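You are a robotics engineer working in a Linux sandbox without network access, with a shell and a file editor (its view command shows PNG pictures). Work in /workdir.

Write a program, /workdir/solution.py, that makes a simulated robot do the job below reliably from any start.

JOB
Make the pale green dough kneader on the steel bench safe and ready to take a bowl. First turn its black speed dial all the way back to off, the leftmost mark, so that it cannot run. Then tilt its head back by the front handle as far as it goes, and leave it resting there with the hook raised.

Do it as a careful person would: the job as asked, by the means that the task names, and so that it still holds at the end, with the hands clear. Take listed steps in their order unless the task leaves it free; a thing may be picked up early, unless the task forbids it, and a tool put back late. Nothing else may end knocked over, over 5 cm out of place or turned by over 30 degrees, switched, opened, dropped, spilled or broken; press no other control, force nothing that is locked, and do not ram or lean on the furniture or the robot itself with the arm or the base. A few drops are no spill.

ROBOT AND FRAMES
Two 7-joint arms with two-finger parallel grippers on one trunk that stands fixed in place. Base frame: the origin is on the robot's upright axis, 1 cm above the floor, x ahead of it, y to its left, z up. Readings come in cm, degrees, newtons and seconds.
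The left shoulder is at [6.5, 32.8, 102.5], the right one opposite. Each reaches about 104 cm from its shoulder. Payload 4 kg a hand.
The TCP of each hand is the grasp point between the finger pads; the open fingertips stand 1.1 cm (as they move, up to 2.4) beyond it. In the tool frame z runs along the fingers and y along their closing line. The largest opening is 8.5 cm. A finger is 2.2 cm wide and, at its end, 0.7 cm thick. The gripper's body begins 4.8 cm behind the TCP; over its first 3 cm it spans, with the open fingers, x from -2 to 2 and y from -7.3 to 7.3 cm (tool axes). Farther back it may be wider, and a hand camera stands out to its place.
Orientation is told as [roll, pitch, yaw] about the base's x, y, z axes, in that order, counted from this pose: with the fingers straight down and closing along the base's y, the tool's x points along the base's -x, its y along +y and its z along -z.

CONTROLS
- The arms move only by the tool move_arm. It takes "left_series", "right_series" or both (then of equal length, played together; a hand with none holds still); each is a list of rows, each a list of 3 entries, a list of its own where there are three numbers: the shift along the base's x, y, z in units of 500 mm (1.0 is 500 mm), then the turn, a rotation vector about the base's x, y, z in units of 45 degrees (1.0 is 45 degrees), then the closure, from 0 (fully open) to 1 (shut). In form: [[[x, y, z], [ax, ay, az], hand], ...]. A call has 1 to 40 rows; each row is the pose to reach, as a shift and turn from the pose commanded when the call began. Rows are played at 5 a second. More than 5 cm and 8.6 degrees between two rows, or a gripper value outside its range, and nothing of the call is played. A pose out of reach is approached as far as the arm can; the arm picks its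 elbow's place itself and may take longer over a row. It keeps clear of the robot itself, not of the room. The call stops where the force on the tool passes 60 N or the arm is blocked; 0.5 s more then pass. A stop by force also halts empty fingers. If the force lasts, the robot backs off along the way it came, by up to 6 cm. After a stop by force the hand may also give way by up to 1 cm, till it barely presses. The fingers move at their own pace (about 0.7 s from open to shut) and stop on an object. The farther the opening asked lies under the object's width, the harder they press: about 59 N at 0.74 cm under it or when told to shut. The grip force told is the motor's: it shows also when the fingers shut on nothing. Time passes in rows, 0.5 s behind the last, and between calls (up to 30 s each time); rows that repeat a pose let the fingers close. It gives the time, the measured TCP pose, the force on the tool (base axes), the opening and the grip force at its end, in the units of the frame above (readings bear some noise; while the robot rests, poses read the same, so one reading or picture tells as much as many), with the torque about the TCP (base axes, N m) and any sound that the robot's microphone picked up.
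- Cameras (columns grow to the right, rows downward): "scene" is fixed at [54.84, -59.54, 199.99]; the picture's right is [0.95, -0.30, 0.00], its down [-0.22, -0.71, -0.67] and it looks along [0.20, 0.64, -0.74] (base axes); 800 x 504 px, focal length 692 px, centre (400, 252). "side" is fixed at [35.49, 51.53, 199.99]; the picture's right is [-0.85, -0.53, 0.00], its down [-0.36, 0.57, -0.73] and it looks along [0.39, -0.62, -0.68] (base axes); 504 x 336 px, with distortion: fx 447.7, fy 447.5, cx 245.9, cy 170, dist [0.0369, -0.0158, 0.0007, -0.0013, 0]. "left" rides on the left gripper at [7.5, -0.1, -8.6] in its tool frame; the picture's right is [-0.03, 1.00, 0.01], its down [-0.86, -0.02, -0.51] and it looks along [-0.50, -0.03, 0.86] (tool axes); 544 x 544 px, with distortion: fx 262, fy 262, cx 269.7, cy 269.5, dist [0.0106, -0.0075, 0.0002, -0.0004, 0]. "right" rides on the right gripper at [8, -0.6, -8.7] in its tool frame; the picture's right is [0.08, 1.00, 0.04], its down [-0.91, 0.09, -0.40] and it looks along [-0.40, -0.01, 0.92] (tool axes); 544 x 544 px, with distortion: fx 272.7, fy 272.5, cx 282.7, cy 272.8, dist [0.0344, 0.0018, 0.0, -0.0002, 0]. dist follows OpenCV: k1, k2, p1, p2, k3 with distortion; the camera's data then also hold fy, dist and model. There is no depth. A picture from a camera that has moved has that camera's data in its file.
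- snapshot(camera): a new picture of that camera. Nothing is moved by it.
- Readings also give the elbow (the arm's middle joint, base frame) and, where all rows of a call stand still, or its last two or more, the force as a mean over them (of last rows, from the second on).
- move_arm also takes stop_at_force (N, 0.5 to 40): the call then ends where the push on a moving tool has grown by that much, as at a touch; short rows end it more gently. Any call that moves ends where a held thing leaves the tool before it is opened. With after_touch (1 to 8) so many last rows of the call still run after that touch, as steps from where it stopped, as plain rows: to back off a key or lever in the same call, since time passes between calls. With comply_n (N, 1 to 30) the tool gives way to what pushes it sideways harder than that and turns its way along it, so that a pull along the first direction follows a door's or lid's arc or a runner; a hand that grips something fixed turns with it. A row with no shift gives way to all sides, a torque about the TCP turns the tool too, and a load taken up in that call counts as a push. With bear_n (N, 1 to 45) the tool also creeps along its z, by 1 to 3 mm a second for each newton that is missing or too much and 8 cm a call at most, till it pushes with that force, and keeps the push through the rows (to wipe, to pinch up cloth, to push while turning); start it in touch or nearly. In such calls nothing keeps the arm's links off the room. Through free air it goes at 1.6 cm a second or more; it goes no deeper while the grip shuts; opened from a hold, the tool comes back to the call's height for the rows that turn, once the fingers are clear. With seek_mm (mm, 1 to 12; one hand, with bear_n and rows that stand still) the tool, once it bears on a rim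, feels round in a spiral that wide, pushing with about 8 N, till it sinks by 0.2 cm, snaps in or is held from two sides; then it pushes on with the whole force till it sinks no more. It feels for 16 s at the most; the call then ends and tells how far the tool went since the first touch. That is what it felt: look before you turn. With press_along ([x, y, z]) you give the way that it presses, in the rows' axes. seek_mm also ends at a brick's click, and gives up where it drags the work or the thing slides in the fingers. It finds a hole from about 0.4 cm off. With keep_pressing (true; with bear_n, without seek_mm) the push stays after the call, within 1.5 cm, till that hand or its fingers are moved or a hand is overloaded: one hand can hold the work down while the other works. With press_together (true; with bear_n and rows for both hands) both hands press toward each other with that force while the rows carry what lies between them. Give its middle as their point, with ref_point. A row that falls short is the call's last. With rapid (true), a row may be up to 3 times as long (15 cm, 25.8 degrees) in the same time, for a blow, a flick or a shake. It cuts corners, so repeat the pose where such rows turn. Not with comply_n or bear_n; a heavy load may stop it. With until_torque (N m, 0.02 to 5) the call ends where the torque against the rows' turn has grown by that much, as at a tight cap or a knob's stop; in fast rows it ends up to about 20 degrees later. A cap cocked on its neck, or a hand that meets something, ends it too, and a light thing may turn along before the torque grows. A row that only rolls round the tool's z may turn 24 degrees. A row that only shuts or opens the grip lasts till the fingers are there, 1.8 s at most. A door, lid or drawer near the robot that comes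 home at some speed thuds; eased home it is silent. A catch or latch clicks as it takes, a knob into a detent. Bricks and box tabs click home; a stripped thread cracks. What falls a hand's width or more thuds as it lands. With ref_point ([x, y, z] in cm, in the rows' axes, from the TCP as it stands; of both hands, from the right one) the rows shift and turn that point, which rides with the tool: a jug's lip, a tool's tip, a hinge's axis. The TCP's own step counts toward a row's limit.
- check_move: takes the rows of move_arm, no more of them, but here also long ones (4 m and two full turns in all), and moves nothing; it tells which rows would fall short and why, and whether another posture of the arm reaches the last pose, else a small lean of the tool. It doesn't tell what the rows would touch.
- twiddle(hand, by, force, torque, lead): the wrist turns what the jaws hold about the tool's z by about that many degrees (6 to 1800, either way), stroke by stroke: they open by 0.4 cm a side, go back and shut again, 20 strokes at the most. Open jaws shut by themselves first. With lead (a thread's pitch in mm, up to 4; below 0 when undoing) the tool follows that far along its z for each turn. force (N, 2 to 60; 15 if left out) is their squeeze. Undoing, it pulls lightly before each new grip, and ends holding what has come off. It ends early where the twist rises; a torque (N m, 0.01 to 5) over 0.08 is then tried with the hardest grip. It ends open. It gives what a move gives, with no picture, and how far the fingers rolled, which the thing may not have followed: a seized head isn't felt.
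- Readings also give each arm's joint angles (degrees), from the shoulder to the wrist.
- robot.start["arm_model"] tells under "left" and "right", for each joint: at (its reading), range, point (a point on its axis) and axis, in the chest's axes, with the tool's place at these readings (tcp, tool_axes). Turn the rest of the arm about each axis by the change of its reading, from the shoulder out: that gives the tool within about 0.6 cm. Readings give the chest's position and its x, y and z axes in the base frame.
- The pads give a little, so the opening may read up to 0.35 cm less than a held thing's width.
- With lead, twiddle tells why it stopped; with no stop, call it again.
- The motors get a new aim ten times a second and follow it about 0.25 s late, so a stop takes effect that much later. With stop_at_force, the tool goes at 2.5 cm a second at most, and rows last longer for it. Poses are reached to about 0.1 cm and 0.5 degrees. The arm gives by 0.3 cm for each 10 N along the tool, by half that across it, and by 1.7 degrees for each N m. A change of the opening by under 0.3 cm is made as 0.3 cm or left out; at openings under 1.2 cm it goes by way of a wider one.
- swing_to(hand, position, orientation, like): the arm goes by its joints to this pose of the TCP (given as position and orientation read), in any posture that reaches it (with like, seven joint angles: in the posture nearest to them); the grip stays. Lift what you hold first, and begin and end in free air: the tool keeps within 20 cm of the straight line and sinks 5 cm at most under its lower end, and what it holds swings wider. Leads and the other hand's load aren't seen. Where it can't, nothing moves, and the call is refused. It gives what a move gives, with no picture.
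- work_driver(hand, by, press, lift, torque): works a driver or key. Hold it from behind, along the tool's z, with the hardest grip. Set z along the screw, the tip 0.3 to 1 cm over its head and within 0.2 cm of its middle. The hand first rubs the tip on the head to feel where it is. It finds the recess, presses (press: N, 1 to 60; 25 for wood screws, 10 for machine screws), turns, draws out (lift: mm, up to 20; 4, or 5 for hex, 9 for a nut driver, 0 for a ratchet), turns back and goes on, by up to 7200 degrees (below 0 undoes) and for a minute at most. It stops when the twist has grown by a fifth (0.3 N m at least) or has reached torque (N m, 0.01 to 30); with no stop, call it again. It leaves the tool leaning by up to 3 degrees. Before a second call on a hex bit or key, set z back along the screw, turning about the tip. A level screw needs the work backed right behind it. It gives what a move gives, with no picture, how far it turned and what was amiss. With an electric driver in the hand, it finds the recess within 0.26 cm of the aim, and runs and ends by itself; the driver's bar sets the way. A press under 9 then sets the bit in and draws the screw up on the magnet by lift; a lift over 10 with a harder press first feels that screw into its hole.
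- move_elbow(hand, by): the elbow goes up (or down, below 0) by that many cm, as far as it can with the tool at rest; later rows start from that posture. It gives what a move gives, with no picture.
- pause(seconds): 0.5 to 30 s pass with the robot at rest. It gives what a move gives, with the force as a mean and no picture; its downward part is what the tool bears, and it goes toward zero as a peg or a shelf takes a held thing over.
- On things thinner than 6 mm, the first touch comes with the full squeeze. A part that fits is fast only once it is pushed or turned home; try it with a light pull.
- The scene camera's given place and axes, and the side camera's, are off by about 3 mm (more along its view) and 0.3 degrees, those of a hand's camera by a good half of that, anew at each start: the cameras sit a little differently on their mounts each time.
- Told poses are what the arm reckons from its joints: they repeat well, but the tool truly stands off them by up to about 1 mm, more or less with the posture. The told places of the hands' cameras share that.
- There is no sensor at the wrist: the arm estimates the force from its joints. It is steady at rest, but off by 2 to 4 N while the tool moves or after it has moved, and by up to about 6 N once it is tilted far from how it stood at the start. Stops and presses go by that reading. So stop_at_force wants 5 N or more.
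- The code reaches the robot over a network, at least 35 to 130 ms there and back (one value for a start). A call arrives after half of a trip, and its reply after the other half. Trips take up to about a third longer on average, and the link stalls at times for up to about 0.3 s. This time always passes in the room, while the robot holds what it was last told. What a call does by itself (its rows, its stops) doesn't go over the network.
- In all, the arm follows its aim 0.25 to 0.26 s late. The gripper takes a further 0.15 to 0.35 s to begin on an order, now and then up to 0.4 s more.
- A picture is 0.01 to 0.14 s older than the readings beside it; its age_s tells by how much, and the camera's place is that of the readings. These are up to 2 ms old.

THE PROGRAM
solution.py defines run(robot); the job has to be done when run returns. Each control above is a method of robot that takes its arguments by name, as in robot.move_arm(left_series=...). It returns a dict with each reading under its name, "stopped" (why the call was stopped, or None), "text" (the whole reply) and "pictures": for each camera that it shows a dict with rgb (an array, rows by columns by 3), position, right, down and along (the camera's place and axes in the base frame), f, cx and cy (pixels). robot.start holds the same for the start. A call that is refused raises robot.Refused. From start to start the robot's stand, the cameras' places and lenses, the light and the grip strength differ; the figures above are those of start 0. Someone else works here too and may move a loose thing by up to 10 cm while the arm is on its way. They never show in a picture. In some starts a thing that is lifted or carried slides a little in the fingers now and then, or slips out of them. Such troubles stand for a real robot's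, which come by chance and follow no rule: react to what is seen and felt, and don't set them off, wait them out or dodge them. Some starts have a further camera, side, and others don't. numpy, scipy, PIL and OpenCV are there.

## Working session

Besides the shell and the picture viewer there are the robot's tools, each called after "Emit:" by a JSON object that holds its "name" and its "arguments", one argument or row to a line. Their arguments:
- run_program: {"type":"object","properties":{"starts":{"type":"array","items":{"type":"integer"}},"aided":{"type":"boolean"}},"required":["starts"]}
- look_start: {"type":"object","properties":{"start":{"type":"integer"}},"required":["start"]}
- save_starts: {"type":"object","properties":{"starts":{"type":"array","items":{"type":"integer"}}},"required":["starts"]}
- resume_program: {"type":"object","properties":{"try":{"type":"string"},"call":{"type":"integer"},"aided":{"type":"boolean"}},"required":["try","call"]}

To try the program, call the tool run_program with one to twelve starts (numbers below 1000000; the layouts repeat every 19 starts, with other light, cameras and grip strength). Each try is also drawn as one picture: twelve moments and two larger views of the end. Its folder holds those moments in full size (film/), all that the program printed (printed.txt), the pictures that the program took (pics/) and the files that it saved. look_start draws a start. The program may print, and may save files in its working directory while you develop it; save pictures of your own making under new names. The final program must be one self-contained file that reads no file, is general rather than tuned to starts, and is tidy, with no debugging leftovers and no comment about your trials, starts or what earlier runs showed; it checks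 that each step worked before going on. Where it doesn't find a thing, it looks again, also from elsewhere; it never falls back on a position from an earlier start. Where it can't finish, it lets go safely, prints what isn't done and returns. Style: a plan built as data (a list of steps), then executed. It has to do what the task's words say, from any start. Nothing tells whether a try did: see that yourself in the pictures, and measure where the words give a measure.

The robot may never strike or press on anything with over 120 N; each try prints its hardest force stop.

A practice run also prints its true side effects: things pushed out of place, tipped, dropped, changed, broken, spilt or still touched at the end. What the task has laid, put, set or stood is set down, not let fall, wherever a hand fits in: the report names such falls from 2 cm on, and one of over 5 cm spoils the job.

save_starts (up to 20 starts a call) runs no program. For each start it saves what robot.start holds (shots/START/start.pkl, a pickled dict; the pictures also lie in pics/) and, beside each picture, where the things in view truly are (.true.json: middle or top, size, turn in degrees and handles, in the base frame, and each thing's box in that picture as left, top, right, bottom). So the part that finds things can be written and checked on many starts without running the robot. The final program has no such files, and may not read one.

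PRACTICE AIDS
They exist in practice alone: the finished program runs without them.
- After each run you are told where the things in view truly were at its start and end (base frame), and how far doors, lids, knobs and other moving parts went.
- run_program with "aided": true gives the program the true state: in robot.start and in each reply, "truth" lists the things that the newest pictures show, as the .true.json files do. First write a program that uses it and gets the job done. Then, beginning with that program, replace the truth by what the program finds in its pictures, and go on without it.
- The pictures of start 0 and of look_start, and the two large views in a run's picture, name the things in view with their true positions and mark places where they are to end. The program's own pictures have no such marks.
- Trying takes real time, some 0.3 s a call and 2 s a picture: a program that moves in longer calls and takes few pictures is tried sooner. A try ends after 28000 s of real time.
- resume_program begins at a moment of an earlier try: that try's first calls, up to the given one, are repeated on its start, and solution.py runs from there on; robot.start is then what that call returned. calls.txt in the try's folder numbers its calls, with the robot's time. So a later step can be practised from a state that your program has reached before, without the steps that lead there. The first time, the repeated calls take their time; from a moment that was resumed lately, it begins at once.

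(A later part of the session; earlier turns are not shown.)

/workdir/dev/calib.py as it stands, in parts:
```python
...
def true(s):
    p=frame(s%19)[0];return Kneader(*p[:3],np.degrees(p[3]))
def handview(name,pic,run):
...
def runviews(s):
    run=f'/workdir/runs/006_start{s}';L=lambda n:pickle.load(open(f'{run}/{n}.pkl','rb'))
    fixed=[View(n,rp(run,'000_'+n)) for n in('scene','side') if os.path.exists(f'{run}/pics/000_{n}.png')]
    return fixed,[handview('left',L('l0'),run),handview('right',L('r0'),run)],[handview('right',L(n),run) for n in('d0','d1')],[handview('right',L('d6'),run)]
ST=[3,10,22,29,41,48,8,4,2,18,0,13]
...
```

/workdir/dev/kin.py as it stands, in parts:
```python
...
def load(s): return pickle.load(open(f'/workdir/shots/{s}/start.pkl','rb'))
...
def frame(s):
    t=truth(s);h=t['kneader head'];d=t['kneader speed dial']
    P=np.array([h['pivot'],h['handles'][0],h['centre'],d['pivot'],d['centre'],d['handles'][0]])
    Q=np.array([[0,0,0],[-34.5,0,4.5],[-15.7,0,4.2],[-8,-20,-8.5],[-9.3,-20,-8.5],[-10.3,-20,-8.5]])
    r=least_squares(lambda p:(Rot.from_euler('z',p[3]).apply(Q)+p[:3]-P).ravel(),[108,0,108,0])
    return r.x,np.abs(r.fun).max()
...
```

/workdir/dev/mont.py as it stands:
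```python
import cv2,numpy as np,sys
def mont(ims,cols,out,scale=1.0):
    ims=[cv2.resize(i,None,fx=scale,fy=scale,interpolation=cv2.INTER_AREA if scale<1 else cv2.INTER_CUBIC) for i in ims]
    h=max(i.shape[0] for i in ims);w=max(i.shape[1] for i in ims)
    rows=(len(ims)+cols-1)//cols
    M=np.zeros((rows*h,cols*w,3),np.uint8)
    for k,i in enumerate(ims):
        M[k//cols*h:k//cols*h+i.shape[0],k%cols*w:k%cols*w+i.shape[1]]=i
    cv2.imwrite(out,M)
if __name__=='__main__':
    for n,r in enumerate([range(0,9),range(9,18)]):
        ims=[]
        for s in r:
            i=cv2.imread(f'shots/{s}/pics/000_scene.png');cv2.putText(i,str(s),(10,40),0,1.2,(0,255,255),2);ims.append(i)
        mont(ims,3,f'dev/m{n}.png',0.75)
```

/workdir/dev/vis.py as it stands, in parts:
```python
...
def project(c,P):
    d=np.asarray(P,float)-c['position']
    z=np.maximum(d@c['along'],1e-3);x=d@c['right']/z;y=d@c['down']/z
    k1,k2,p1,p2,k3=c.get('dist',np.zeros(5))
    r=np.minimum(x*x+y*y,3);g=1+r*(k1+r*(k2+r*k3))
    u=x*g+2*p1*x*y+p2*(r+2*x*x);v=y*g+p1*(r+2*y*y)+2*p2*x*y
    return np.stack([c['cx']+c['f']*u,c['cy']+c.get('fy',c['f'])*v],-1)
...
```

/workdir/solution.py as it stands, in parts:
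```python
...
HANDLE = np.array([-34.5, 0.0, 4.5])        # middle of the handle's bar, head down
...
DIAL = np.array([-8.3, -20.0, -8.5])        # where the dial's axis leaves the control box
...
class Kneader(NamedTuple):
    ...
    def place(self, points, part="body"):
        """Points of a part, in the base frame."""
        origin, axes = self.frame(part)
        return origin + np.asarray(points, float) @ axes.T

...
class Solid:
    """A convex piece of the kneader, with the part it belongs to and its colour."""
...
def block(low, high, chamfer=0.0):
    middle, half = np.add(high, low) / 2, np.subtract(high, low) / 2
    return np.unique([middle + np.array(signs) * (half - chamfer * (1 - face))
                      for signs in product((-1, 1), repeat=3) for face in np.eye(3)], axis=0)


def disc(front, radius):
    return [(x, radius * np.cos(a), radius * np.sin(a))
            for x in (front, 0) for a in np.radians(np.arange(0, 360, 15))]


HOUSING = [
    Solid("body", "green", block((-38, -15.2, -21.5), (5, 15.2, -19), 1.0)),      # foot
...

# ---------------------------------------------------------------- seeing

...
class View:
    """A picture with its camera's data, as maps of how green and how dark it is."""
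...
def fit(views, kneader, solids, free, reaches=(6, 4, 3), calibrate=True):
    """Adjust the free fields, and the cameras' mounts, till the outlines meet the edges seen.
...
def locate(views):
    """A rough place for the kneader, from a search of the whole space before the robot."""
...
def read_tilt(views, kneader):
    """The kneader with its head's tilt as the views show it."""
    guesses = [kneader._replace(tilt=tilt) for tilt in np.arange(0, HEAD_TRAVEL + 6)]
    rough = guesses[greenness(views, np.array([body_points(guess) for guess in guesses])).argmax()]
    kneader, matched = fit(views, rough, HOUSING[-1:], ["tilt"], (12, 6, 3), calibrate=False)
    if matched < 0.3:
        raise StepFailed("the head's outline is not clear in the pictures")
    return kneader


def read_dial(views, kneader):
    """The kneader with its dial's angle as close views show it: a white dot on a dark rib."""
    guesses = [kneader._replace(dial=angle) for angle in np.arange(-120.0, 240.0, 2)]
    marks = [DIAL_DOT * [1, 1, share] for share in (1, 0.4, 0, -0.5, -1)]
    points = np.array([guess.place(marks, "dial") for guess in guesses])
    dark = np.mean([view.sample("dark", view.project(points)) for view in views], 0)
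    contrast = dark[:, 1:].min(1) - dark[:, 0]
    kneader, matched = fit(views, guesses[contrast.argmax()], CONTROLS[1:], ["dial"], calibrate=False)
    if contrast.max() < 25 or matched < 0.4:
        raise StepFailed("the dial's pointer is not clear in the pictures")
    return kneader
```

```bash
cd /workdir && ls runs/007_start3 && cat runs/007_start3/log.txt | cut -c1-220 | tail -70; ls runs/007_start3/*.py 2>/dev/null; cat dev/vis.py
```

```text
calls.txt
film
film.png
left0.pkl
left1.pkl
left2.pkl
left3.pkl
left4.pkl
log.txt
pics
printed.txt
right0.pkl
right1.pkl
right4.pkl
s0.pkl
s00.pkl
s1.pkl
s11.pkl
s3.pkl
solution.py
swing 56.8  [65.9, 12.0, 113.0] [-37.2, -3.4, -87.8] f=[0.5, -0.4, 1.8] w=[0.04, 0.12, 0.14] g=8.53 f=0.1 [-42, 66, -83, 121, 8, -42, -29] 
go 58.5  [72.3, 7.2, 113.5] [-36.6, -3.5, -87.7] f=[0.2, 0.8, 1.8] w=[-0.08, -0.01, 0.14] g=3.85 f=0.1 [-32, 66, -79, 108, 7, -39, -28] 
swing 64.4  [65.7, -10.2, 113.1] [36.7, -3.2, 87.4] f=[-1.3, -2.1, -1.3] w=[0.15, -0.14, 0.09] g=8.53 f=0.1 [-39, 65, -82, 121, 6, -45, -27] 
go 66.1  [72.1, -5.4, 113.4] [36.7, -3.3, 87.3] f=[0.4, -3.0, -0.9] w=[-0.16, 0.03, 0.45] g=3.8 f=0.0 [-29, 66, -79, 108, 5, -41, -27] 
go 69.3  [77.2, 3.5, 113.8] [-37.2, -3.0, -87.6] f=[0.8, 0.8, 2.6] w=[0.15, 0.25, -0.1] g=3.85 f=0.1 [-25, 67, -77, 96, 6, -33, -28] 
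go 72.4  [76.9, -1.8, 113.8] [36.6, -3.3, 87.4] f=[1.2, -3.8, -3.1] w=[0.16, -0.21, 0.42] g=3.8 f=0.0 [-22, 67, -77, 96, 5, -36, -27] 
grip 76.1  [77.2, 3.5, 113.9] [-36.9, -3.3, -87.7] f=[-1.5, -0.8, 4.0] w=[-0.11, 0.26, 1.37] g=1.2 f=82.7  
grip 78.5  [76.9, -1.8, 113.8] [37.3, -3.3, 87.3] f=[0.2, -4.8, -2.6] w=[0.42, -0.85, 0.68] g=1.2 f=82.4  
rel 109.9  [83.0, 9.7, 136.6] [-29.7, -11.6, -83.9] f=[2.4, -0.3, 2.2] w=[0.09, -0.15, 0.03] g=2.95 f=0.0  
rel 113.0  [82.8, -10.0, 136.8] [30.4, -11.1, 83.8] f=[0.9, -1.3, -2.0] w=[0.05, -0.12, 0.25] g=3.05 f=0.1  
runs/007_start3/solution.py
from kin import *
from mont import mont
import cv2
np.set_printoptions(precision=2,suppress=True,linewidth=200)
def project(c,P):
    d=np.asarray(P,float)-c['position']
    z=np.maximum(d@c['along'],1e-3);x=d@c['right']/z;y=d@c['down']/z
    k1,k2,p1,p2,k3=c.get('dist',np.zeros(5))
    r=np.minimum(x*x+y*y,3);g=1+r*(k1+r*(k2+r*k3))
    u=x*g+2*p1*x*y+p2*(r+2*x*x);v=y*g+p1*(r+2*y*y)+2*p2*x*y
    return np.stack([c['cx']+c['f']*u,c['cy']+c.get('fy',c['f'])*v],-1)
def ray(c,uv):
    K=np.array([[c['f'],0,c['cx']],[0,c.get('fy',c['f']),c['cy']],[0,0,1]])
    x,y=cv2.undistortPoints(np.array([[uv]],float),K,np.array(c.get('dist',np.zeros(5))))[0,0]
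    d=c['along']+x*c['right']+y*c['down'];return d/np.linalg.norm(d)
def tri(*obs):
    A=0;b=0
    for c,uv in obs:
        d=ray(c,uv);M=np.eye(3)-np.outer(d,d);A=A+M;b=b+M@c['position']
    return np.linalg.solve(A,b)
def W(p,Q): return np.asarray(Q,float)@Rot.from_euler('z',p[3]).as_matrix().T+p[:3]
L=lambda n,run='002_start0':pickle.load(open(f'/workdir/runs/{run}/{n}.pkl','rb'))
def rect(c,p,ax,val,ur,vr,s=20,grid=2):
    # ax: fixed axis; u,v ranges (axis,from,to)
    us=np.linspace(ur[1],ur[2],int(abs(ur[2]-ur[1])*s)+1);vs=np.linspace(vr[1],vr[2],int(abs(vr[2]-vr[1])*s)+1)
    Q=np.zeros((len(vs),len(us),3));Q[...,ax]=val;Q[...,ur[0]]=us[None];Q[...,vr[0]]=vs[:,None]
    m=(project(c,W(p,Q))-0.5).astype(np.float32)
    im=cv2.remap(c['rgb'][...,::-1].copy(),m[...,0],m[...,1],cv2.INTER_CUBIC)
    im=(255*(im/255)**0.7).astype(np.uint8);o=im.copy()
    for i in range(0,len(us),s*grid): cv2.line(o,(i,0),(i,len(vs)),(0,0,255),1)
    for i in range(0,len(vs),s*grid): cv2.line(o,(0,i),(len(us),i),(0,0,255),1)
    im=cv2.addWeighted(im,.75,o,.25,0)
    for i in range(0,len(us),s*grid): cv2.putText(im,f'{us[i]:.0f}',(i+1,10),0,.35,(0,255,255))
    for i in range(0,len(vs),s*grid): cv2.putText(im,f'{vs[i]:.0f}',(0,i-2),0,.35,(0,255,255))
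    return im
```

View /workdir/runs/007_start3/film.png

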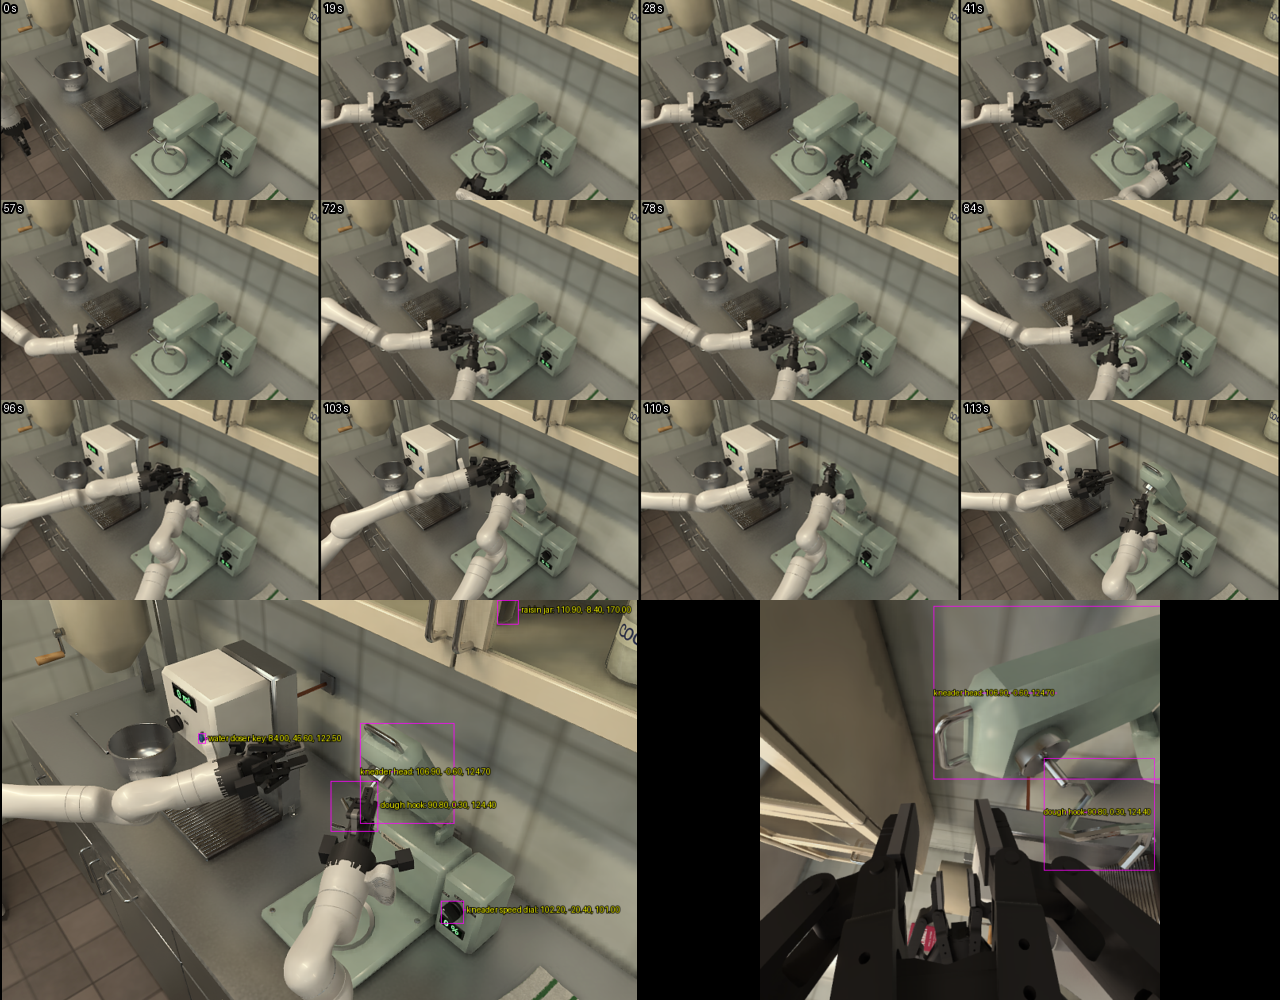

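```bash
cd /workdir && diff dev/base4.py runs/007_start3/solution.py; cat runs/007_start3/printed.txt | cut -c1-260 | head -70
```

```text
168a169,206
> def run(robot):
>     a=A(robot);Z=np.zeros(3)
>     o,yaw=np.array([112.5,-.9,109.4]),-2.9;K=Rot.from_euler('z',yaw,degrees=True).as_matrix();p=np.r_[o,np.radians(yaw)]
>     c=np.array(robot.start['chest position']);SG=dict(left=1,right=-1)
>     chs={h:Chain(robot.start['arm_model'][h],c) for h in SG}
>     pl={h:plan(chs[h],p,sg) for h,sg in SG.items()}
>     def G(h,t):
>         X=pl[h][1];sg=SG[h];R=grips(p,-sg*np.interp([t],KN,X[2::2]),np.interp([t],KN,X[3::2]),-sg)[0]
>         return H(p,t,sg*1.9)-1.3*R[:,2],R
>     for h,sg in SG.items():
>         _,X,Q,caps,pen=pl[h];ch=chs[h];print(h,X.round(),Q[0].round(),caps.round(),pen)
>         g,R=G(h,0);z=R[:,2];q=Q[:1]
>         for d in range(1,15):q,_=ch.step(q,(g-d*z)[None],R[None])
>         print(q.round())
>         a.swing(h,g-14*z,R,q[0].tolist());a.snap(h,h+'0')
>         a.go(h,g-6*z,R,grip=.55);a.snap(h,h+'1')
>     for h in SG:
>         r=a.go(h,*G(h,0),step=.5,stop_at_force=8);print(r['stopped'],a.pose(h)[0]-G(h,0)[0],r[h+'_joint angles'])
>         if r['stopped']:return
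>     r=robot.pause(seconds=1);F0={h:np.array(r[h+'_mean force']) for h in SG}
>     for h in SG:a.rel(h,Z,Z,5,grip=1,tag='grip')
>     a.snap('scene','s0');a.snap('left','left2');a.snap('side','s00')
>     T=[0,2,3,4,6,10,20,30,40,45,50,52,54,55,56,57,58,59,60];prev=0
>     for t0,t1 in zip(T,T[1:]):
>         ser={h+'_series':[[((G(h,t)[0]-G(h,t0)[0])/50).tolist(),(Rot.from_matrix(G(h,t)[1]@G(h,t0)[1].T).as_rotvec(degrees=True)/45).tolist(),1] for t in np.linspace(t0,t1,max(5,t1-t0+1))[1:]] for h in SG}
>         r=a.last=robot.move_arm(**ser);out=[]
>         for h in SG:
>             pp,RR=a.pose(h);v=K.T@(pp+1.3*RR[:,2]-o);th=np.arctan2(v[2],-v[0]);F=K.T@(np.array(r[h+'_force'])-F0[h]);Ft=F@[np.sin(th),0,np.cos(th)];ang=np.degrees(th)-7.43
>             out.append('th %.1f r %.2f y %.2f Ft %.0f Fr %.0f Fy %.0f w %.2f |'%(ang,np.hypot(v[0],v[2]),v[1],Ft,F@[-np.cos(th),0,np.sin(th)],F[1],r[h+'_grip_width']))
>         print(t1,*out,r['stopped'] or '')
>         if r['stopped'] or (t1>55 and ang-prev<.4):break
>         prev=ang
>     a.snap('scene','s1');a.snap('left','left3');a.snap('side','s11')
>     if r['stopped'] and t1<50:return
>     a.last=robot.move_arm(**{h+'_series':[[[0,0,0],[0,0,0],.65]]*4 for h in SG})
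>     for h in SG:
>         z=a.pose(h)[1][:,2];a.rel(h,-15*z,Z,12,grip=.65);a.snap(h,h+'4')
>     a.snap('scene','s3')
left [ -8.  -8.  34.  -3.  34.  -3.  34.  -3.  26. -13.] [-25.  69. -79.  97.   6. -34. -27.] [32. 33. 33. 33. 33. 33. 33. 33. 33. 33. 33. 33. 33. 33. 33.] 2.127697729277532
[[-43.  66. -84. 121.   8. -43. -28.]]
right [-10. -11.  40.  -3.  39.  -3.  38.  -3.  33. -12.] [-23.  68. -78.  97.   4. -36. -25.] [31. 33. 33. 33. 33. 33. 33. 33. 33. 33. 33. 33. 33. 33. 33.] 0.0
[[-40.  66. -83. 121.   6. -45. -27.]]
None [ 0.04635228 -0.06367777 -0.04310829] [-25.2, 67.6, -77.7, 96.8, 6.5, -33.7, -28.5]
None [ 0.01158588  0.00917305 -0.00706737] [-22.7, 67.4, -77.3, 96.7, 5.0, -36.2, -27.2]
2 th 0.1 r 34.74 y 1.89 Ft -12 Fr 3 Fy 1 w 1.20 | th 0.1 r 34.83 y -1.89 Ft -16 Fr 3 Fy -3 w 1.20 | 
3 th 0.5 r 34.73 y 1.88 Ft -19 Fr 5 Fy 1 w 1.20 | th 0.5 r 34.79 y -1.90 Ft -21 Fr 6 Fy -1 w 1.20 | 
4 th 1.3 r 34.72 y 1.91 Ft -23 Fr 3 Fy 0 w 1.20 | th 1.3 r 34.82 y -1.90 Ft -22 Fr 6 Fy -3 w 1.20 | 
6 th 3.2 r 34.73 y 1.87 Ft -23 Fr 5 Fy 1 w 1.20 | th 3.2 r 34.81 y -1.90 Ft -21 Fr 6 Fy -5 w 1.20 | 
10 th 7.2 r 34.70 y 1.89 Ft -25 Fr 6 Fy 4 w 1.20 | th 7.1 r 34.87 y -1.90 Ft -23 Fr 8 Fy -5 w 1.20 | 
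20 th 17.6 r 34.71 y 1.89 Ft -24 Fr 7 Fy 2 w 1.20 | th 17.5 r 34.83 y -1.90 Ft -23 Fr 11 Fy -7 w 1.20 | 
30 th 28.0 r 34.73 y 1.85 Ft -24 Fr 6 Fy 4 w 1.20 | th 28.0 r 34.74 y -1.90 Ft -22 Fr 6 Fy -8 w 1.20 | 
40 th 38.2 r 34.77 y 1.85 Ft -24 Fr 5 Fy 4 w 1.25 | th 38.3 r 34.78 y -1.89 Ft -20 Fr 5 Fy -6 w 1.20 | 
45 th 43.4 r 34.79 y 1.85 Ft -23 Fr 5 Fy 3 w 1.25 | th 43.5 r 34.73 y -1.89 Ft -23 Fr 3 Fy -7 w 1.20 | 
50 th 48.5 r 34.78 y 1.80 Ft -20 Fr 1 Fy 2 w 1.25 | th 48.7 r 34.74 y -1.87 Ft -24 Fr 1 Fy -8 w 1.20 | 
52 th 50.8 r 34.78 y 1.80 Ft -23 Fr 3 Fy 1 w 1.25 | th 50.9 r 34.74 y -1.87 Ft -19 Fr -0 Fy -7 w 1.20 | 
54 th 52.8 r 34.77 y 1.78 Ft -27 Fr 2 Fy 3 w 1.25 | th 53.0 r 34.74 y -1.87 Ft -17 Fr 1 Fy -2 w 1.20 | 
55 th 53.9 r 34.76 y 1.78 Ft -19 Fr 1 Fy 1 w 1.20 | th 54.1 r 34.76 y -1.86 Ft -23 Fr 1 Fy -6 w 1.20 | 
56 th 54.8 r 34.76 y 1.78 Ft -29 Fr 2 Fy 6 w 1.20 | th 55.0 r 34.75 y -1.84 Ft -25 Fr -0 Fy -8 w 1.20 | 
57 th 54.8 r 34.76 y 1.76 Ft -11 Fr 2 Fy -0 w 1.20 | th 55.0 r 34.75 y -1.83 Ft -16 Fr 3 Fy -4 w 1.20 | stopped in row 4 (right hand): the force on the tool passed its limit at 69 N (the readings are from after the stop); the commanded pose is now the measured
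```

```bash
cd /workdir && python - <<'E'
s=open('solution.py').read()
a=s.index('HOUSING = [');b=s.index('# ---------------------------------------------------------------- seeing')
s=s[:a]+'''FOOT = Solid("body", "green", block((-38, -15, -21.5), (4, 15, -18.3), 1.2))
COLUMN = Solid("body", "green", block((-8, -15, -19), (4, 15, -1.5), 1.5))
CONTROL_BOX = Solid("body", "green", block((-8, -26, -21.5), (4, -15, -1.5), 1.0))
HEAD = Solid("head", "green", block((-31, -7, 0), (0, 7, 8.5), 2.5))
DISPLAY = Solid("body", "dark", block((-8.15, -23.5, -17.05), (-8.05, -16.5, -13.85)))
DIAL_DISC = Solid("dial", "dark", disc(-0.75, 2.0))
DIAL_RIB = Solid("dial", "dark", block((-2.9, -0.5, -2.0), (-0.8, 0.5, 2.0)))
HOUSING = [FOOT, COLUMN, CONTROL_BOX, HEAD]
CONTROLS = [DISPLAY, DIAL_DISC, DIAL_RIB]


'''+s[b:]
s=s.replace('HOUSING[-1:]','[HEAD]').replace('CONTROLS[1:]','[DIAL_DISC, DIAL_RIB]')
open('solution.py','w').write(s)
E
cd dev && cat > v1.py <<'E'
from calib import *
import time
def err(k,t): return np.r_[np.array(k[:5])-t[:5],k.scale,k.place(HANDLE,'head')-t.place(HANDLE,'head'),k.place(DIAL)-t.place(DIAL)]
FREE=['x','y','z','yaw','tilt','scale']
for s in ST:
    a,b,c,d=runviews(s);t=true(s)
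    for nm,vs in (('all',a+b),('noside',a[:1]+b)):
        for v in vs:v.mount=np.zeros(6)
        t0=time.time();k=locate(vs);t1=time.time();e0=err(k,t)[:5]
        k,m=fit(vs,k,HOUSING,FREE,(16,10,6,4,3))
        print(s,nm,len(vs),e0,'|',err(k,t),round(m,2),round(t1-t0,1),round(time.time()-t1,1))
E
python v1.py
```

```text
3 all 4 [  8.54   6.74 -26.88  36.57  25.06] | [  9.39   5.22 -23.07  24.77  23.14   1.01  15.82  -7.78  -9.74  18.43   2.95 -23.13] 0.09 0.6 1.0
3 noside 3 [ 13.68   5.76 -26.27  22.53  21.62] | [  9.68   5.38 -23.42  25.04  23.33   1.    16.31  -7.69 -10.04  18.83   3.17 -23.46] 0.11 0.5 0.7
10 all 4 [  5.86   2.12 -12.39   0.4    4.83] | [ 0.16 -0.04 -0.24 -0.22  0.2   1.    0.09  0.1  -0.1   0.06 -0.05 -0.26] 0.8 0.5 1.2
10 noside 3 [  2.7    6.07 -21.83  50.11  28.62] | [  2.02   7.19 -22.37  54.66  26.66   1.    19.15 -16.87  -7.28  21.92   8.25 -22.4 ] 0.08 0.5 0.5
22 all 4 [-38.01 -74.09 -20.41   0.38  28.74] | [-38.01 -74.09 -20.41   0.38  28.74   1.   -31.61 -74.61  -4.37 -37.88 -74.16 -20.41] 0.0 0.6 0.0
22 noside 3 [-37.31 -44.56  -0.17  21.93   4.83] | [-37.31 -44.56  -0.17  21.93   4.83   1.   -35.   -57.39   2.72 -29.33 -46.62  -0.17] 0.0 0.5 0.0
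29 all 4 [ 10.95   2.43 -14.59  -0.42   0.71] | [ 11.63   1.3  -10.89  -1.63  -0.37   0.99  11.92   2.26 -11.15  11.15   1.71 -10.82] 0.24 0.6 1.3
29 noside 3 [ 10.89   2.39 -15.07  -0.17   8.46] | [ 12.17  -0.44 -13.    -2.12  -0.18   1.    12.14   0.84 -13.1   11.42  -0.15 -13.02] 0.27 0.5 0.7
41 all 4 [ 14.01   8.68 -20.42   2.65   4.41] | [ 12.2    9.23 -16.04   0.73  -6.9    1.    12.     8.8  -20.21  12.48   9.17 -16.01] 0.12 0.5 1.0
41 noside 3 [  6.23   3.9  -21.68  39.09  18.11] | [  3.87   3.22 -19.68  36.92  18.23   1.    12.4  -16.02  -9.16  17.47   1.61 -19.65] 0.1 0.5 0.7
48 all 4 [  4.24  10.56 -25.26  36.71  28.98] | [  3.49  10.16 -21.27  30.13  25.58   1.01  12.16  -4.84  -6.65  14.63   8.22 -21.34] 0.07 0.6 1.1
48 noside 3 [  7.56   5.64 -24.    34.55  20.18] | [  2.24   1.21 -19.69  41.2   26.42   1.    14.46 -18.19  -4.77  17.47   0.25 -19.7 ] 0.1 0.5 0.6
8 all 4 [ 0.51  0.95 -2.98 -0.92  5.26] | [-0.35 -0.02  0.57 -0.07  0.01  1.   -0.22  0.01  0.56 -0.33  0.06  0.6 ] 0.87 0.6 1.3
8 noside 3 [  5.2   -0.75  -8.18 -13.18   7.69] | [-0.24 -0.03  0.57 -0.11 -0.01  1.   -0.18  0.02  0.56 -0.26  0.01  0.58] 0.89 0.5 0.9
4 all 4 [  4.37   2.57 -11.41  -5.21  12.03] | [-0.38  0.07  0.21  0.06  0.09  0.99 -0.09  0.05  0.22 -0.31  0.23  0.28] 0.86 0.6 1.3
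4 noside 3 [  5.29   6.99 -18.43  44.29  10.19] | [  7.58   9.18 -23.98  52.13  19.79   1.01  24.47 -14.46 -12.38  26.59  11.4  -24.08] 0.14 0.5 0.5
2 all 4 [  5.63  10.95 -26.6   35.72  28.7 ] | [  4.68   9.22 -19.57  23.37  19.76   1.    10.49  -3.2   -8.22  13.24   7.38 -19.55] 0.1 0.5 1.1
2 noside 3 [  5.37  11.04 -26.78  34.58  30.22] | [  4.12   9.23 -19.41  24.03  19.88   1.    10.13  -3.49  -8.01  12.94   7.41 -19.37] 0.1 0.5 0.6
18 all 4 [ 1.36  0.34 -6.4  -0.01 12.68] | [-0.26  0.13 -0.05  0.08  0.15  1.   -0.12  0.08  0.03 -0.2   0.2  -0.01] 0.84 0.5 1.3
18 noside 3 [ -4.27   9.04 -21.37  71.8   32.32] | [ -7.72   7.08 -17.73  64.42  31.36   1.    13.85 -18.42  -0.51  15.16   9.86 -17.7 ] 0.11 0.5 0.5
0 all 4 [  4.37   4.26 -20.21  29.52  28.1 ] | [  4.13   4.81 -16.61  30.52  20.85   1.01  11.98 -10.9   -4.47  15.46   3.16 -16.69] 0.1 0.5 1.1
0 noside 3 [  6.44   2.35 -14.86   7.68  18.31] | [  9.8    5.43 -20.77   4.12  18.02   1.    12.96   3.17 -10.31  11.26   4.88 -20.77] 0.16 0.5 0.7
13 all 4 [  5.15   5.91 -29.74  26.92  40.22] | [  1.19   6.66 -26.51  36.28  39.51   1.    14.7   -9.15  -5.5   14.43   3.97 -26.54] 0.09 0.5 0.8
13 noside 3 [  7.16   3.51 -25.33  28.65  26.92] | [  6.27   4.39 -21.28  31.78  24.34   1.    13.64 -12.23  -7.41  17.81   1.57 -21.31] 0.07 0.5 0.7
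```

```bash
cd /workdir/dev && cat > v2.py <<'E'
from calib import *
from mont import mont
ims=[]
for s in (3,22,29,8):
    a,b,c,d=runviews(s)
    for v in a+b[:1]:
        f=330/v.picture['rgb'].shape[1]
        ims.append(cv2.resize(np.ascontiguousarray(v.picture['rgb'][...,::-1]),(330,260),interpolation=cv2.INTER_AREA))
        ims.append(cv2.resize(cv2.cvtColor((v.maps['painted']*255).astype(np.uint8),cv2.COLOR_GRAY2BGR),(330,260),interpolation=cv2.INTER_AREA))
mont(ims,6,'a.png')
E
python v2.py
```

```text
(no output)
```

View /workdir/dev/a.png

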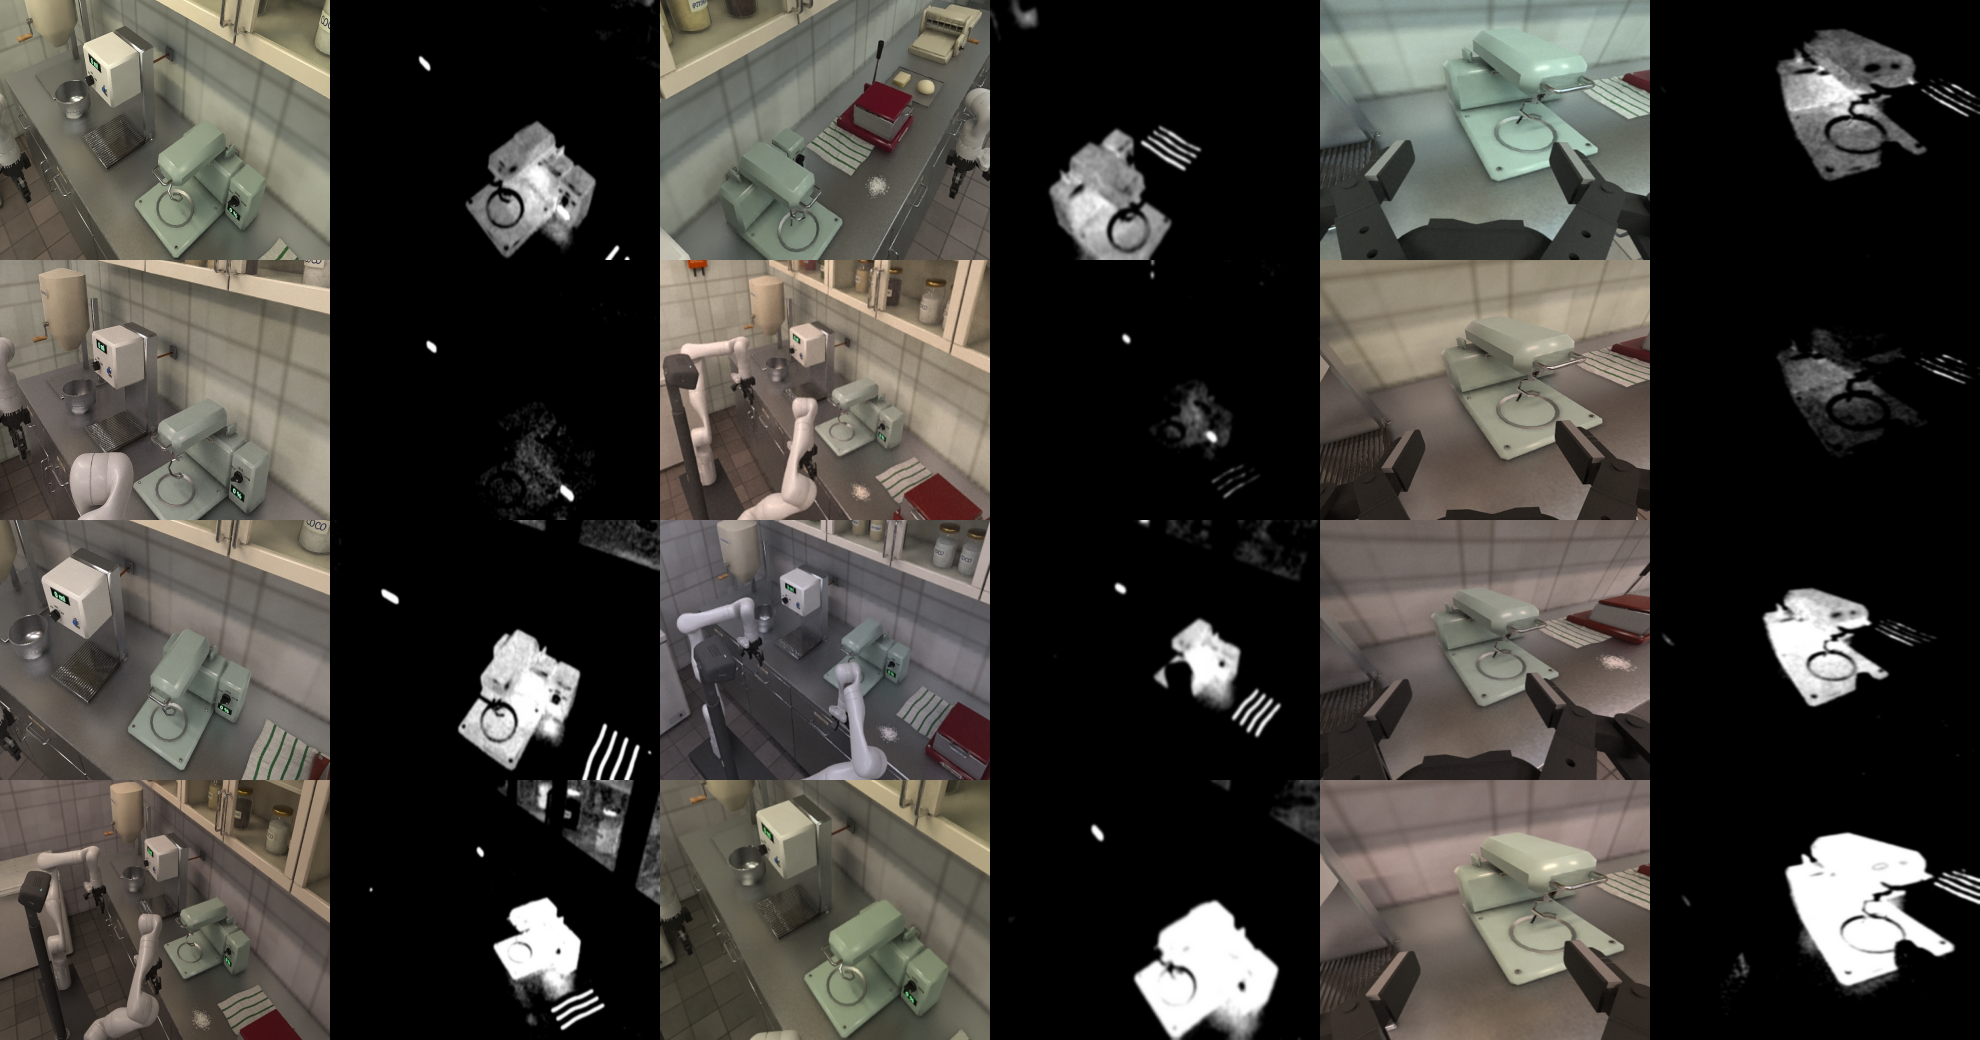

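Emit:
{"name": "save_starts", "arguments": {
  "starts": [100,101,102,103,104,105,106,107,108,109,110,111,112,113,114,115,116,117,118,119]
}}

```text
shots/100: start.pkl, pics/000_scene.true.json, pics/000_right.true.json, pics/000_left.true.json, pics/000_side.true.json
shots/101: start.pkl, pics/000_scene.true.json, pics/000_right.true.json, pics/000_left.true.json, pics/000_side.true.json
shots/102: start.pkl, pics/000_scene.true.json, pics/000_right.true.json, pics/000_left.true.json, pics/000_side.true.json
shots/103: start.pkl, pics/000_scene.true.json, pics/000_right.true.json, pics/000_left.true.json, pics/000_side.true.json
shots/104: start.pkl, pics/000_scene.true.json, pics/000_right.true.json, pics/000_left.true.json, pics/000_side.true.json
shots/105: start.pkl, pics/000_scene.true.json, pics/000_right.true.json, pics/000_left.true.json, pics/000_side.true.json
shots/106: start.pkl, pics/000_scene.true.json, pics/000_right.true.json, pics/000_left.true.json, pics/000_side.true.json
shots/107: start.pkl, pics/000_scene.true.json, pics/000_right.true.json, pics/000_left.true.json, pics/000_side.true.json
shots/108: start.pkl, pics/000_scene.true.json, pics/000_right.true.json, pics/000_left.true.json, pics/000_side.true.json
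shots/109: start.pkl, pics/000_scene.true.json, pics/000_right.true.json, pics/000_left.true.json, pics/000_side.true.json
shots/110: start.pkl, pics/000_scene.true.json, pics/000_right.true.json, pics/000_left.true.json, pics/000_side.true.json
shots/111: start.pkl, pics/000_scene.true.json, pics/000_right.true.json, pics/000_left.true.json, pics/000_side.true.json
shots/112: start.pkl, pics/000_scene.true.json, pics/000_right.true.json, pics/000_left.true.json, pics/000_side.true.json
shots/113: start.pkl, pics/000_scene.true.json, pics/000_right.true.json, pics/000_left.true.json, pics/000_side.true.json
shots/114: start.pkl, pics/000_scene.true.json, pics/000_right.true.json, pics/000_left.true.json, pics/000_side.true.json
shots/115: start.pkl, pics/000_scene.true.json, pics/000_right.true.json, pics/000_left.true.json, pics/000_side.true.json
shots/116: start.pkl, pics/000_scene.true.json, pics/000_right.true.json, pics/000_left.true.json, pics/000_side.true.json
shots/117: start.pkl, pics/000_scene.true.json, pics/000_right.true.json, pics/000_left.true.json, pics/000_side.true.json
shots/118: start.pkl, pics/000_scene.true.json, pics/000_right.true.json, pics/000_left.true.json, pics/000_side.true.json
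shots/119: start.pkl, pics/000_scene.true.json, pics/000_right.true.json, pics/000_left.true.json, pics/000_side.true.json
```

Emit:
{"name": "save_starts", "arguments": {
  "starts": [120,121,122,123,124,125,126,127,128,129,130,131,132,133,134,135,136,137,138,139]
}}

```text
shots/120: start.pkl, pics/000_scene.true.json, pics/000_right.true.json, pics/000_left.true.json, pics/000_side.true.json
shots/121: start.pkl, pics/000_scene.true.json, pics/000_right.true.json, pics/000_left.true.json, pics/000_side.true.json
shots/122: start.pkl, pics/000_scene.true.json, pics/000_right.true.json, pics/000_left.true.json, pics/000_side.true.json
shots/123: start.pkl, pics/000_scene.true.json, pics/000_right.true.json, pics/000_left.true.json, pics/000_side.true.json
shots/124: start.pkl, pics/000_scene.true.json, pics/000_right.true.json, pics/000_left.true.json, pics/000_side.true.json
shots/125: start.pkl, pics/000_scene.true.json, pics/000_right.true.json, pics/000_left.true.json, pics/000_side.true.json
shots/126: start.pkl, pics/000_scene.true.json, pics/000_right.true.json, pics/000_left.true.json, pics/000_side.true.json
shots/127: start.pkl, pics/000_scene.true.json, pics/000_right.true.json, pics/000_left.true.json, pics/000_side.true.json
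shots/128: start.pkl, pics/000_scene.true.json, pics/000_right.true.json, pics/000_left.true.json, pics/000_side.true.json
shots/129: start.pkl, pics/000_scene.true.json, pics/000_right.true.json, pics/000_left.true.json, pics/000_side.true.json
shots/130: start.pkl, pics/000_scene.true.json, pics/000_right.true.json, pics/000_left.true.json, pics/000_side.true.json
shots/131: start.pkl, pics/000_scene.true.json, pics/000_right.true.json, pics/000_left.true.json, pics/000_side.true.json
shots/132: start.pkl, pics/000_scene.true.json, pics/000_right.true.json, pics/000_left.true.json, pics/000_side.true.json
shots/133: start.pkl, pics/000_scene.true.json, pics/000_right.true.json, pics/000_left.true.json, pics/000_side.true.json
shots/134: start.pkl, pics/000_scene.true.json, pics/000_right.true.json, pics/000_left.true.json, pics/000_side.true.json
shots/135: start.pkl, pics/000_scene.true.json, pics/000_right.true.json, pics/000_left.true.json, pics/000_side.true.json
shots/136: start.pkl, pics/000_scene.true.json, pics/000_right.true.json, pics/000_left.true.json, pics/000_side.true.json
shots/137: start.pkl, pics/000_scene.true.json, pics/000_right.true.json, pics/000_left.true.json, pics/000_side.true.json
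shots/138: start.pkl, pics/000_scene.true.json, pics/000_right.true.json, pics/000_left.true.json, pics/000_side.true.json
shots/139: start.pkl, pics/000_scene.true.json, pics/000_right.true.json, pics/000_left.true.json, pics/000_side.true.json
```

```bash
cd /workdir/dev && sed -i 's|p=frame(s%19)\[0\]|p=frame(s if os.path.exists(f"/workdir/shots/{s}") else s%19)[0]|' calib.py && cat > v3.py <<'E'
from calib import *
from kin import truth
from mont import mont
SH=list(range(20))+list(range(100,140))
def sil(v,k,solids=HOUSING):
    m=np.zeros(v.maps['dark'].shape,np.uint8)
    for so in solids:cv2.fillConvexPoly(m,cv2.convexHull(v.project(k.place(so.corners,so.part)).astype(np.int32)),1)
    return m
if __name__=='__main__':
    out=[]
    for s in SH:
        st=load(s)['pictures'];t=true(s);v=View('scene',st['scene']);m=sil(v,t)
        rgb=cv2.GaussianBlur(st['scene']['rgb'].astype(np.float32),(0,0),2)+3
        L=np.log(rgb);C=np.stack([L[...,1]-L[...,0],L[...,1]-L[...,2]],-1)
        lit=rgb.mean(2)>np.percentile(rgb.mean(2),35)
        kn=np.median(C[m>0],0);bg=np.median(C[lit],0)
        def at(P):
            px=v.project(t.place(P)).astype(int);return np.median(C[np.clip(px[:,1],0,503),np.clip(px[:,0],0,799)],0)
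        wall=at([[14,y,z] for y in range(-10,20,3) for z in range(5,15,3)]);bench=at([[x,y,-21.5] for x in range(-36,-20,2) for y in range(22,30,2)])
        out.append((s,*(100*(kn-bg)),*(100*(kn-wall)),*(100*(kn-bench)),frame(s)[1]))
    out=np.array(out);o=np.argsort(out[:,1]*.6+out[:,2]*.4);print(out[o[:14]].round(1));print(out[o[-4:]].round(1));print(out[:,-1].max())
    ims=[]
    for s in out[o[:8],0].astype(int):
        v=View('scene',load(s)['pictures']['scene'])
        sh=cv2.GaussianBlur(v.maps['green']/(15-v.maps['dark']),(0,0),2)
        ims+=[np.ascontiguousarray(v.picture['rgb'][...,::-1]),cv2.applyColorMap(np.clip(128+sh*2500,0,255).astype(np.uint8),cv2.COLORMAP_JET)]
    mont(ims,4,'a.png',.5)
E
python v3.py
```

```text
[[101.    7.    1.7   5.5   3.5   7.5   6.9   0.1]
 [114.    7.    2.    5.7   3.8   8.4   5.1   0. ]
 [106.    8.7  -0.3   7.4   0.    8.8   4.1   0. ]
 [136.    8.4   0.3   7.    1.5   9.6   4.7   0.1]
 [  3.    7.4   1.9   5.2   4.8   8.7   4.9   0.1]
 [ 13.    8.6   0.8   6.8   1.9  10.8   2.4   0.1]
 [104.    9.6  -0.6   7.1  -1.5   0.5   0.8   0. ]
 [102.   10.2  -0.9   8.5  -0.4  10.7   4.1   0.1]
 [139.    7.3   3.8   5.6   6.    8.8   5.7   0.1]
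 [128.    9.1   1.1   8.    2.2   9.3   5.9   0.1]
 [  2.   10.3  -0.2   6.6   0.3  11.    2.6   0. ]
 [116.    9.5   1.1   6.5   5.9   0.3   0.    0. ]
 [115.    9.8   1.   11.4  -9.5   8.7   1.3   0.1]
 [118.    9.1   2.1   6.2   2.6   9.3   2.6   0.1]]
[[125.   11.3   5.6  11.3   9.5  10.7   6.7   0. ]
 [132.   13.2   3.9  11.    6.4  12.6   4.1   0. ]
 [  8.   13.    6.1  11.4   9.3  11.4   6.2   0.1]
 [ 12.   13.1   7.2  14.3  -4.7   9.    7.9   0.1]]
0.08333333333334281
```

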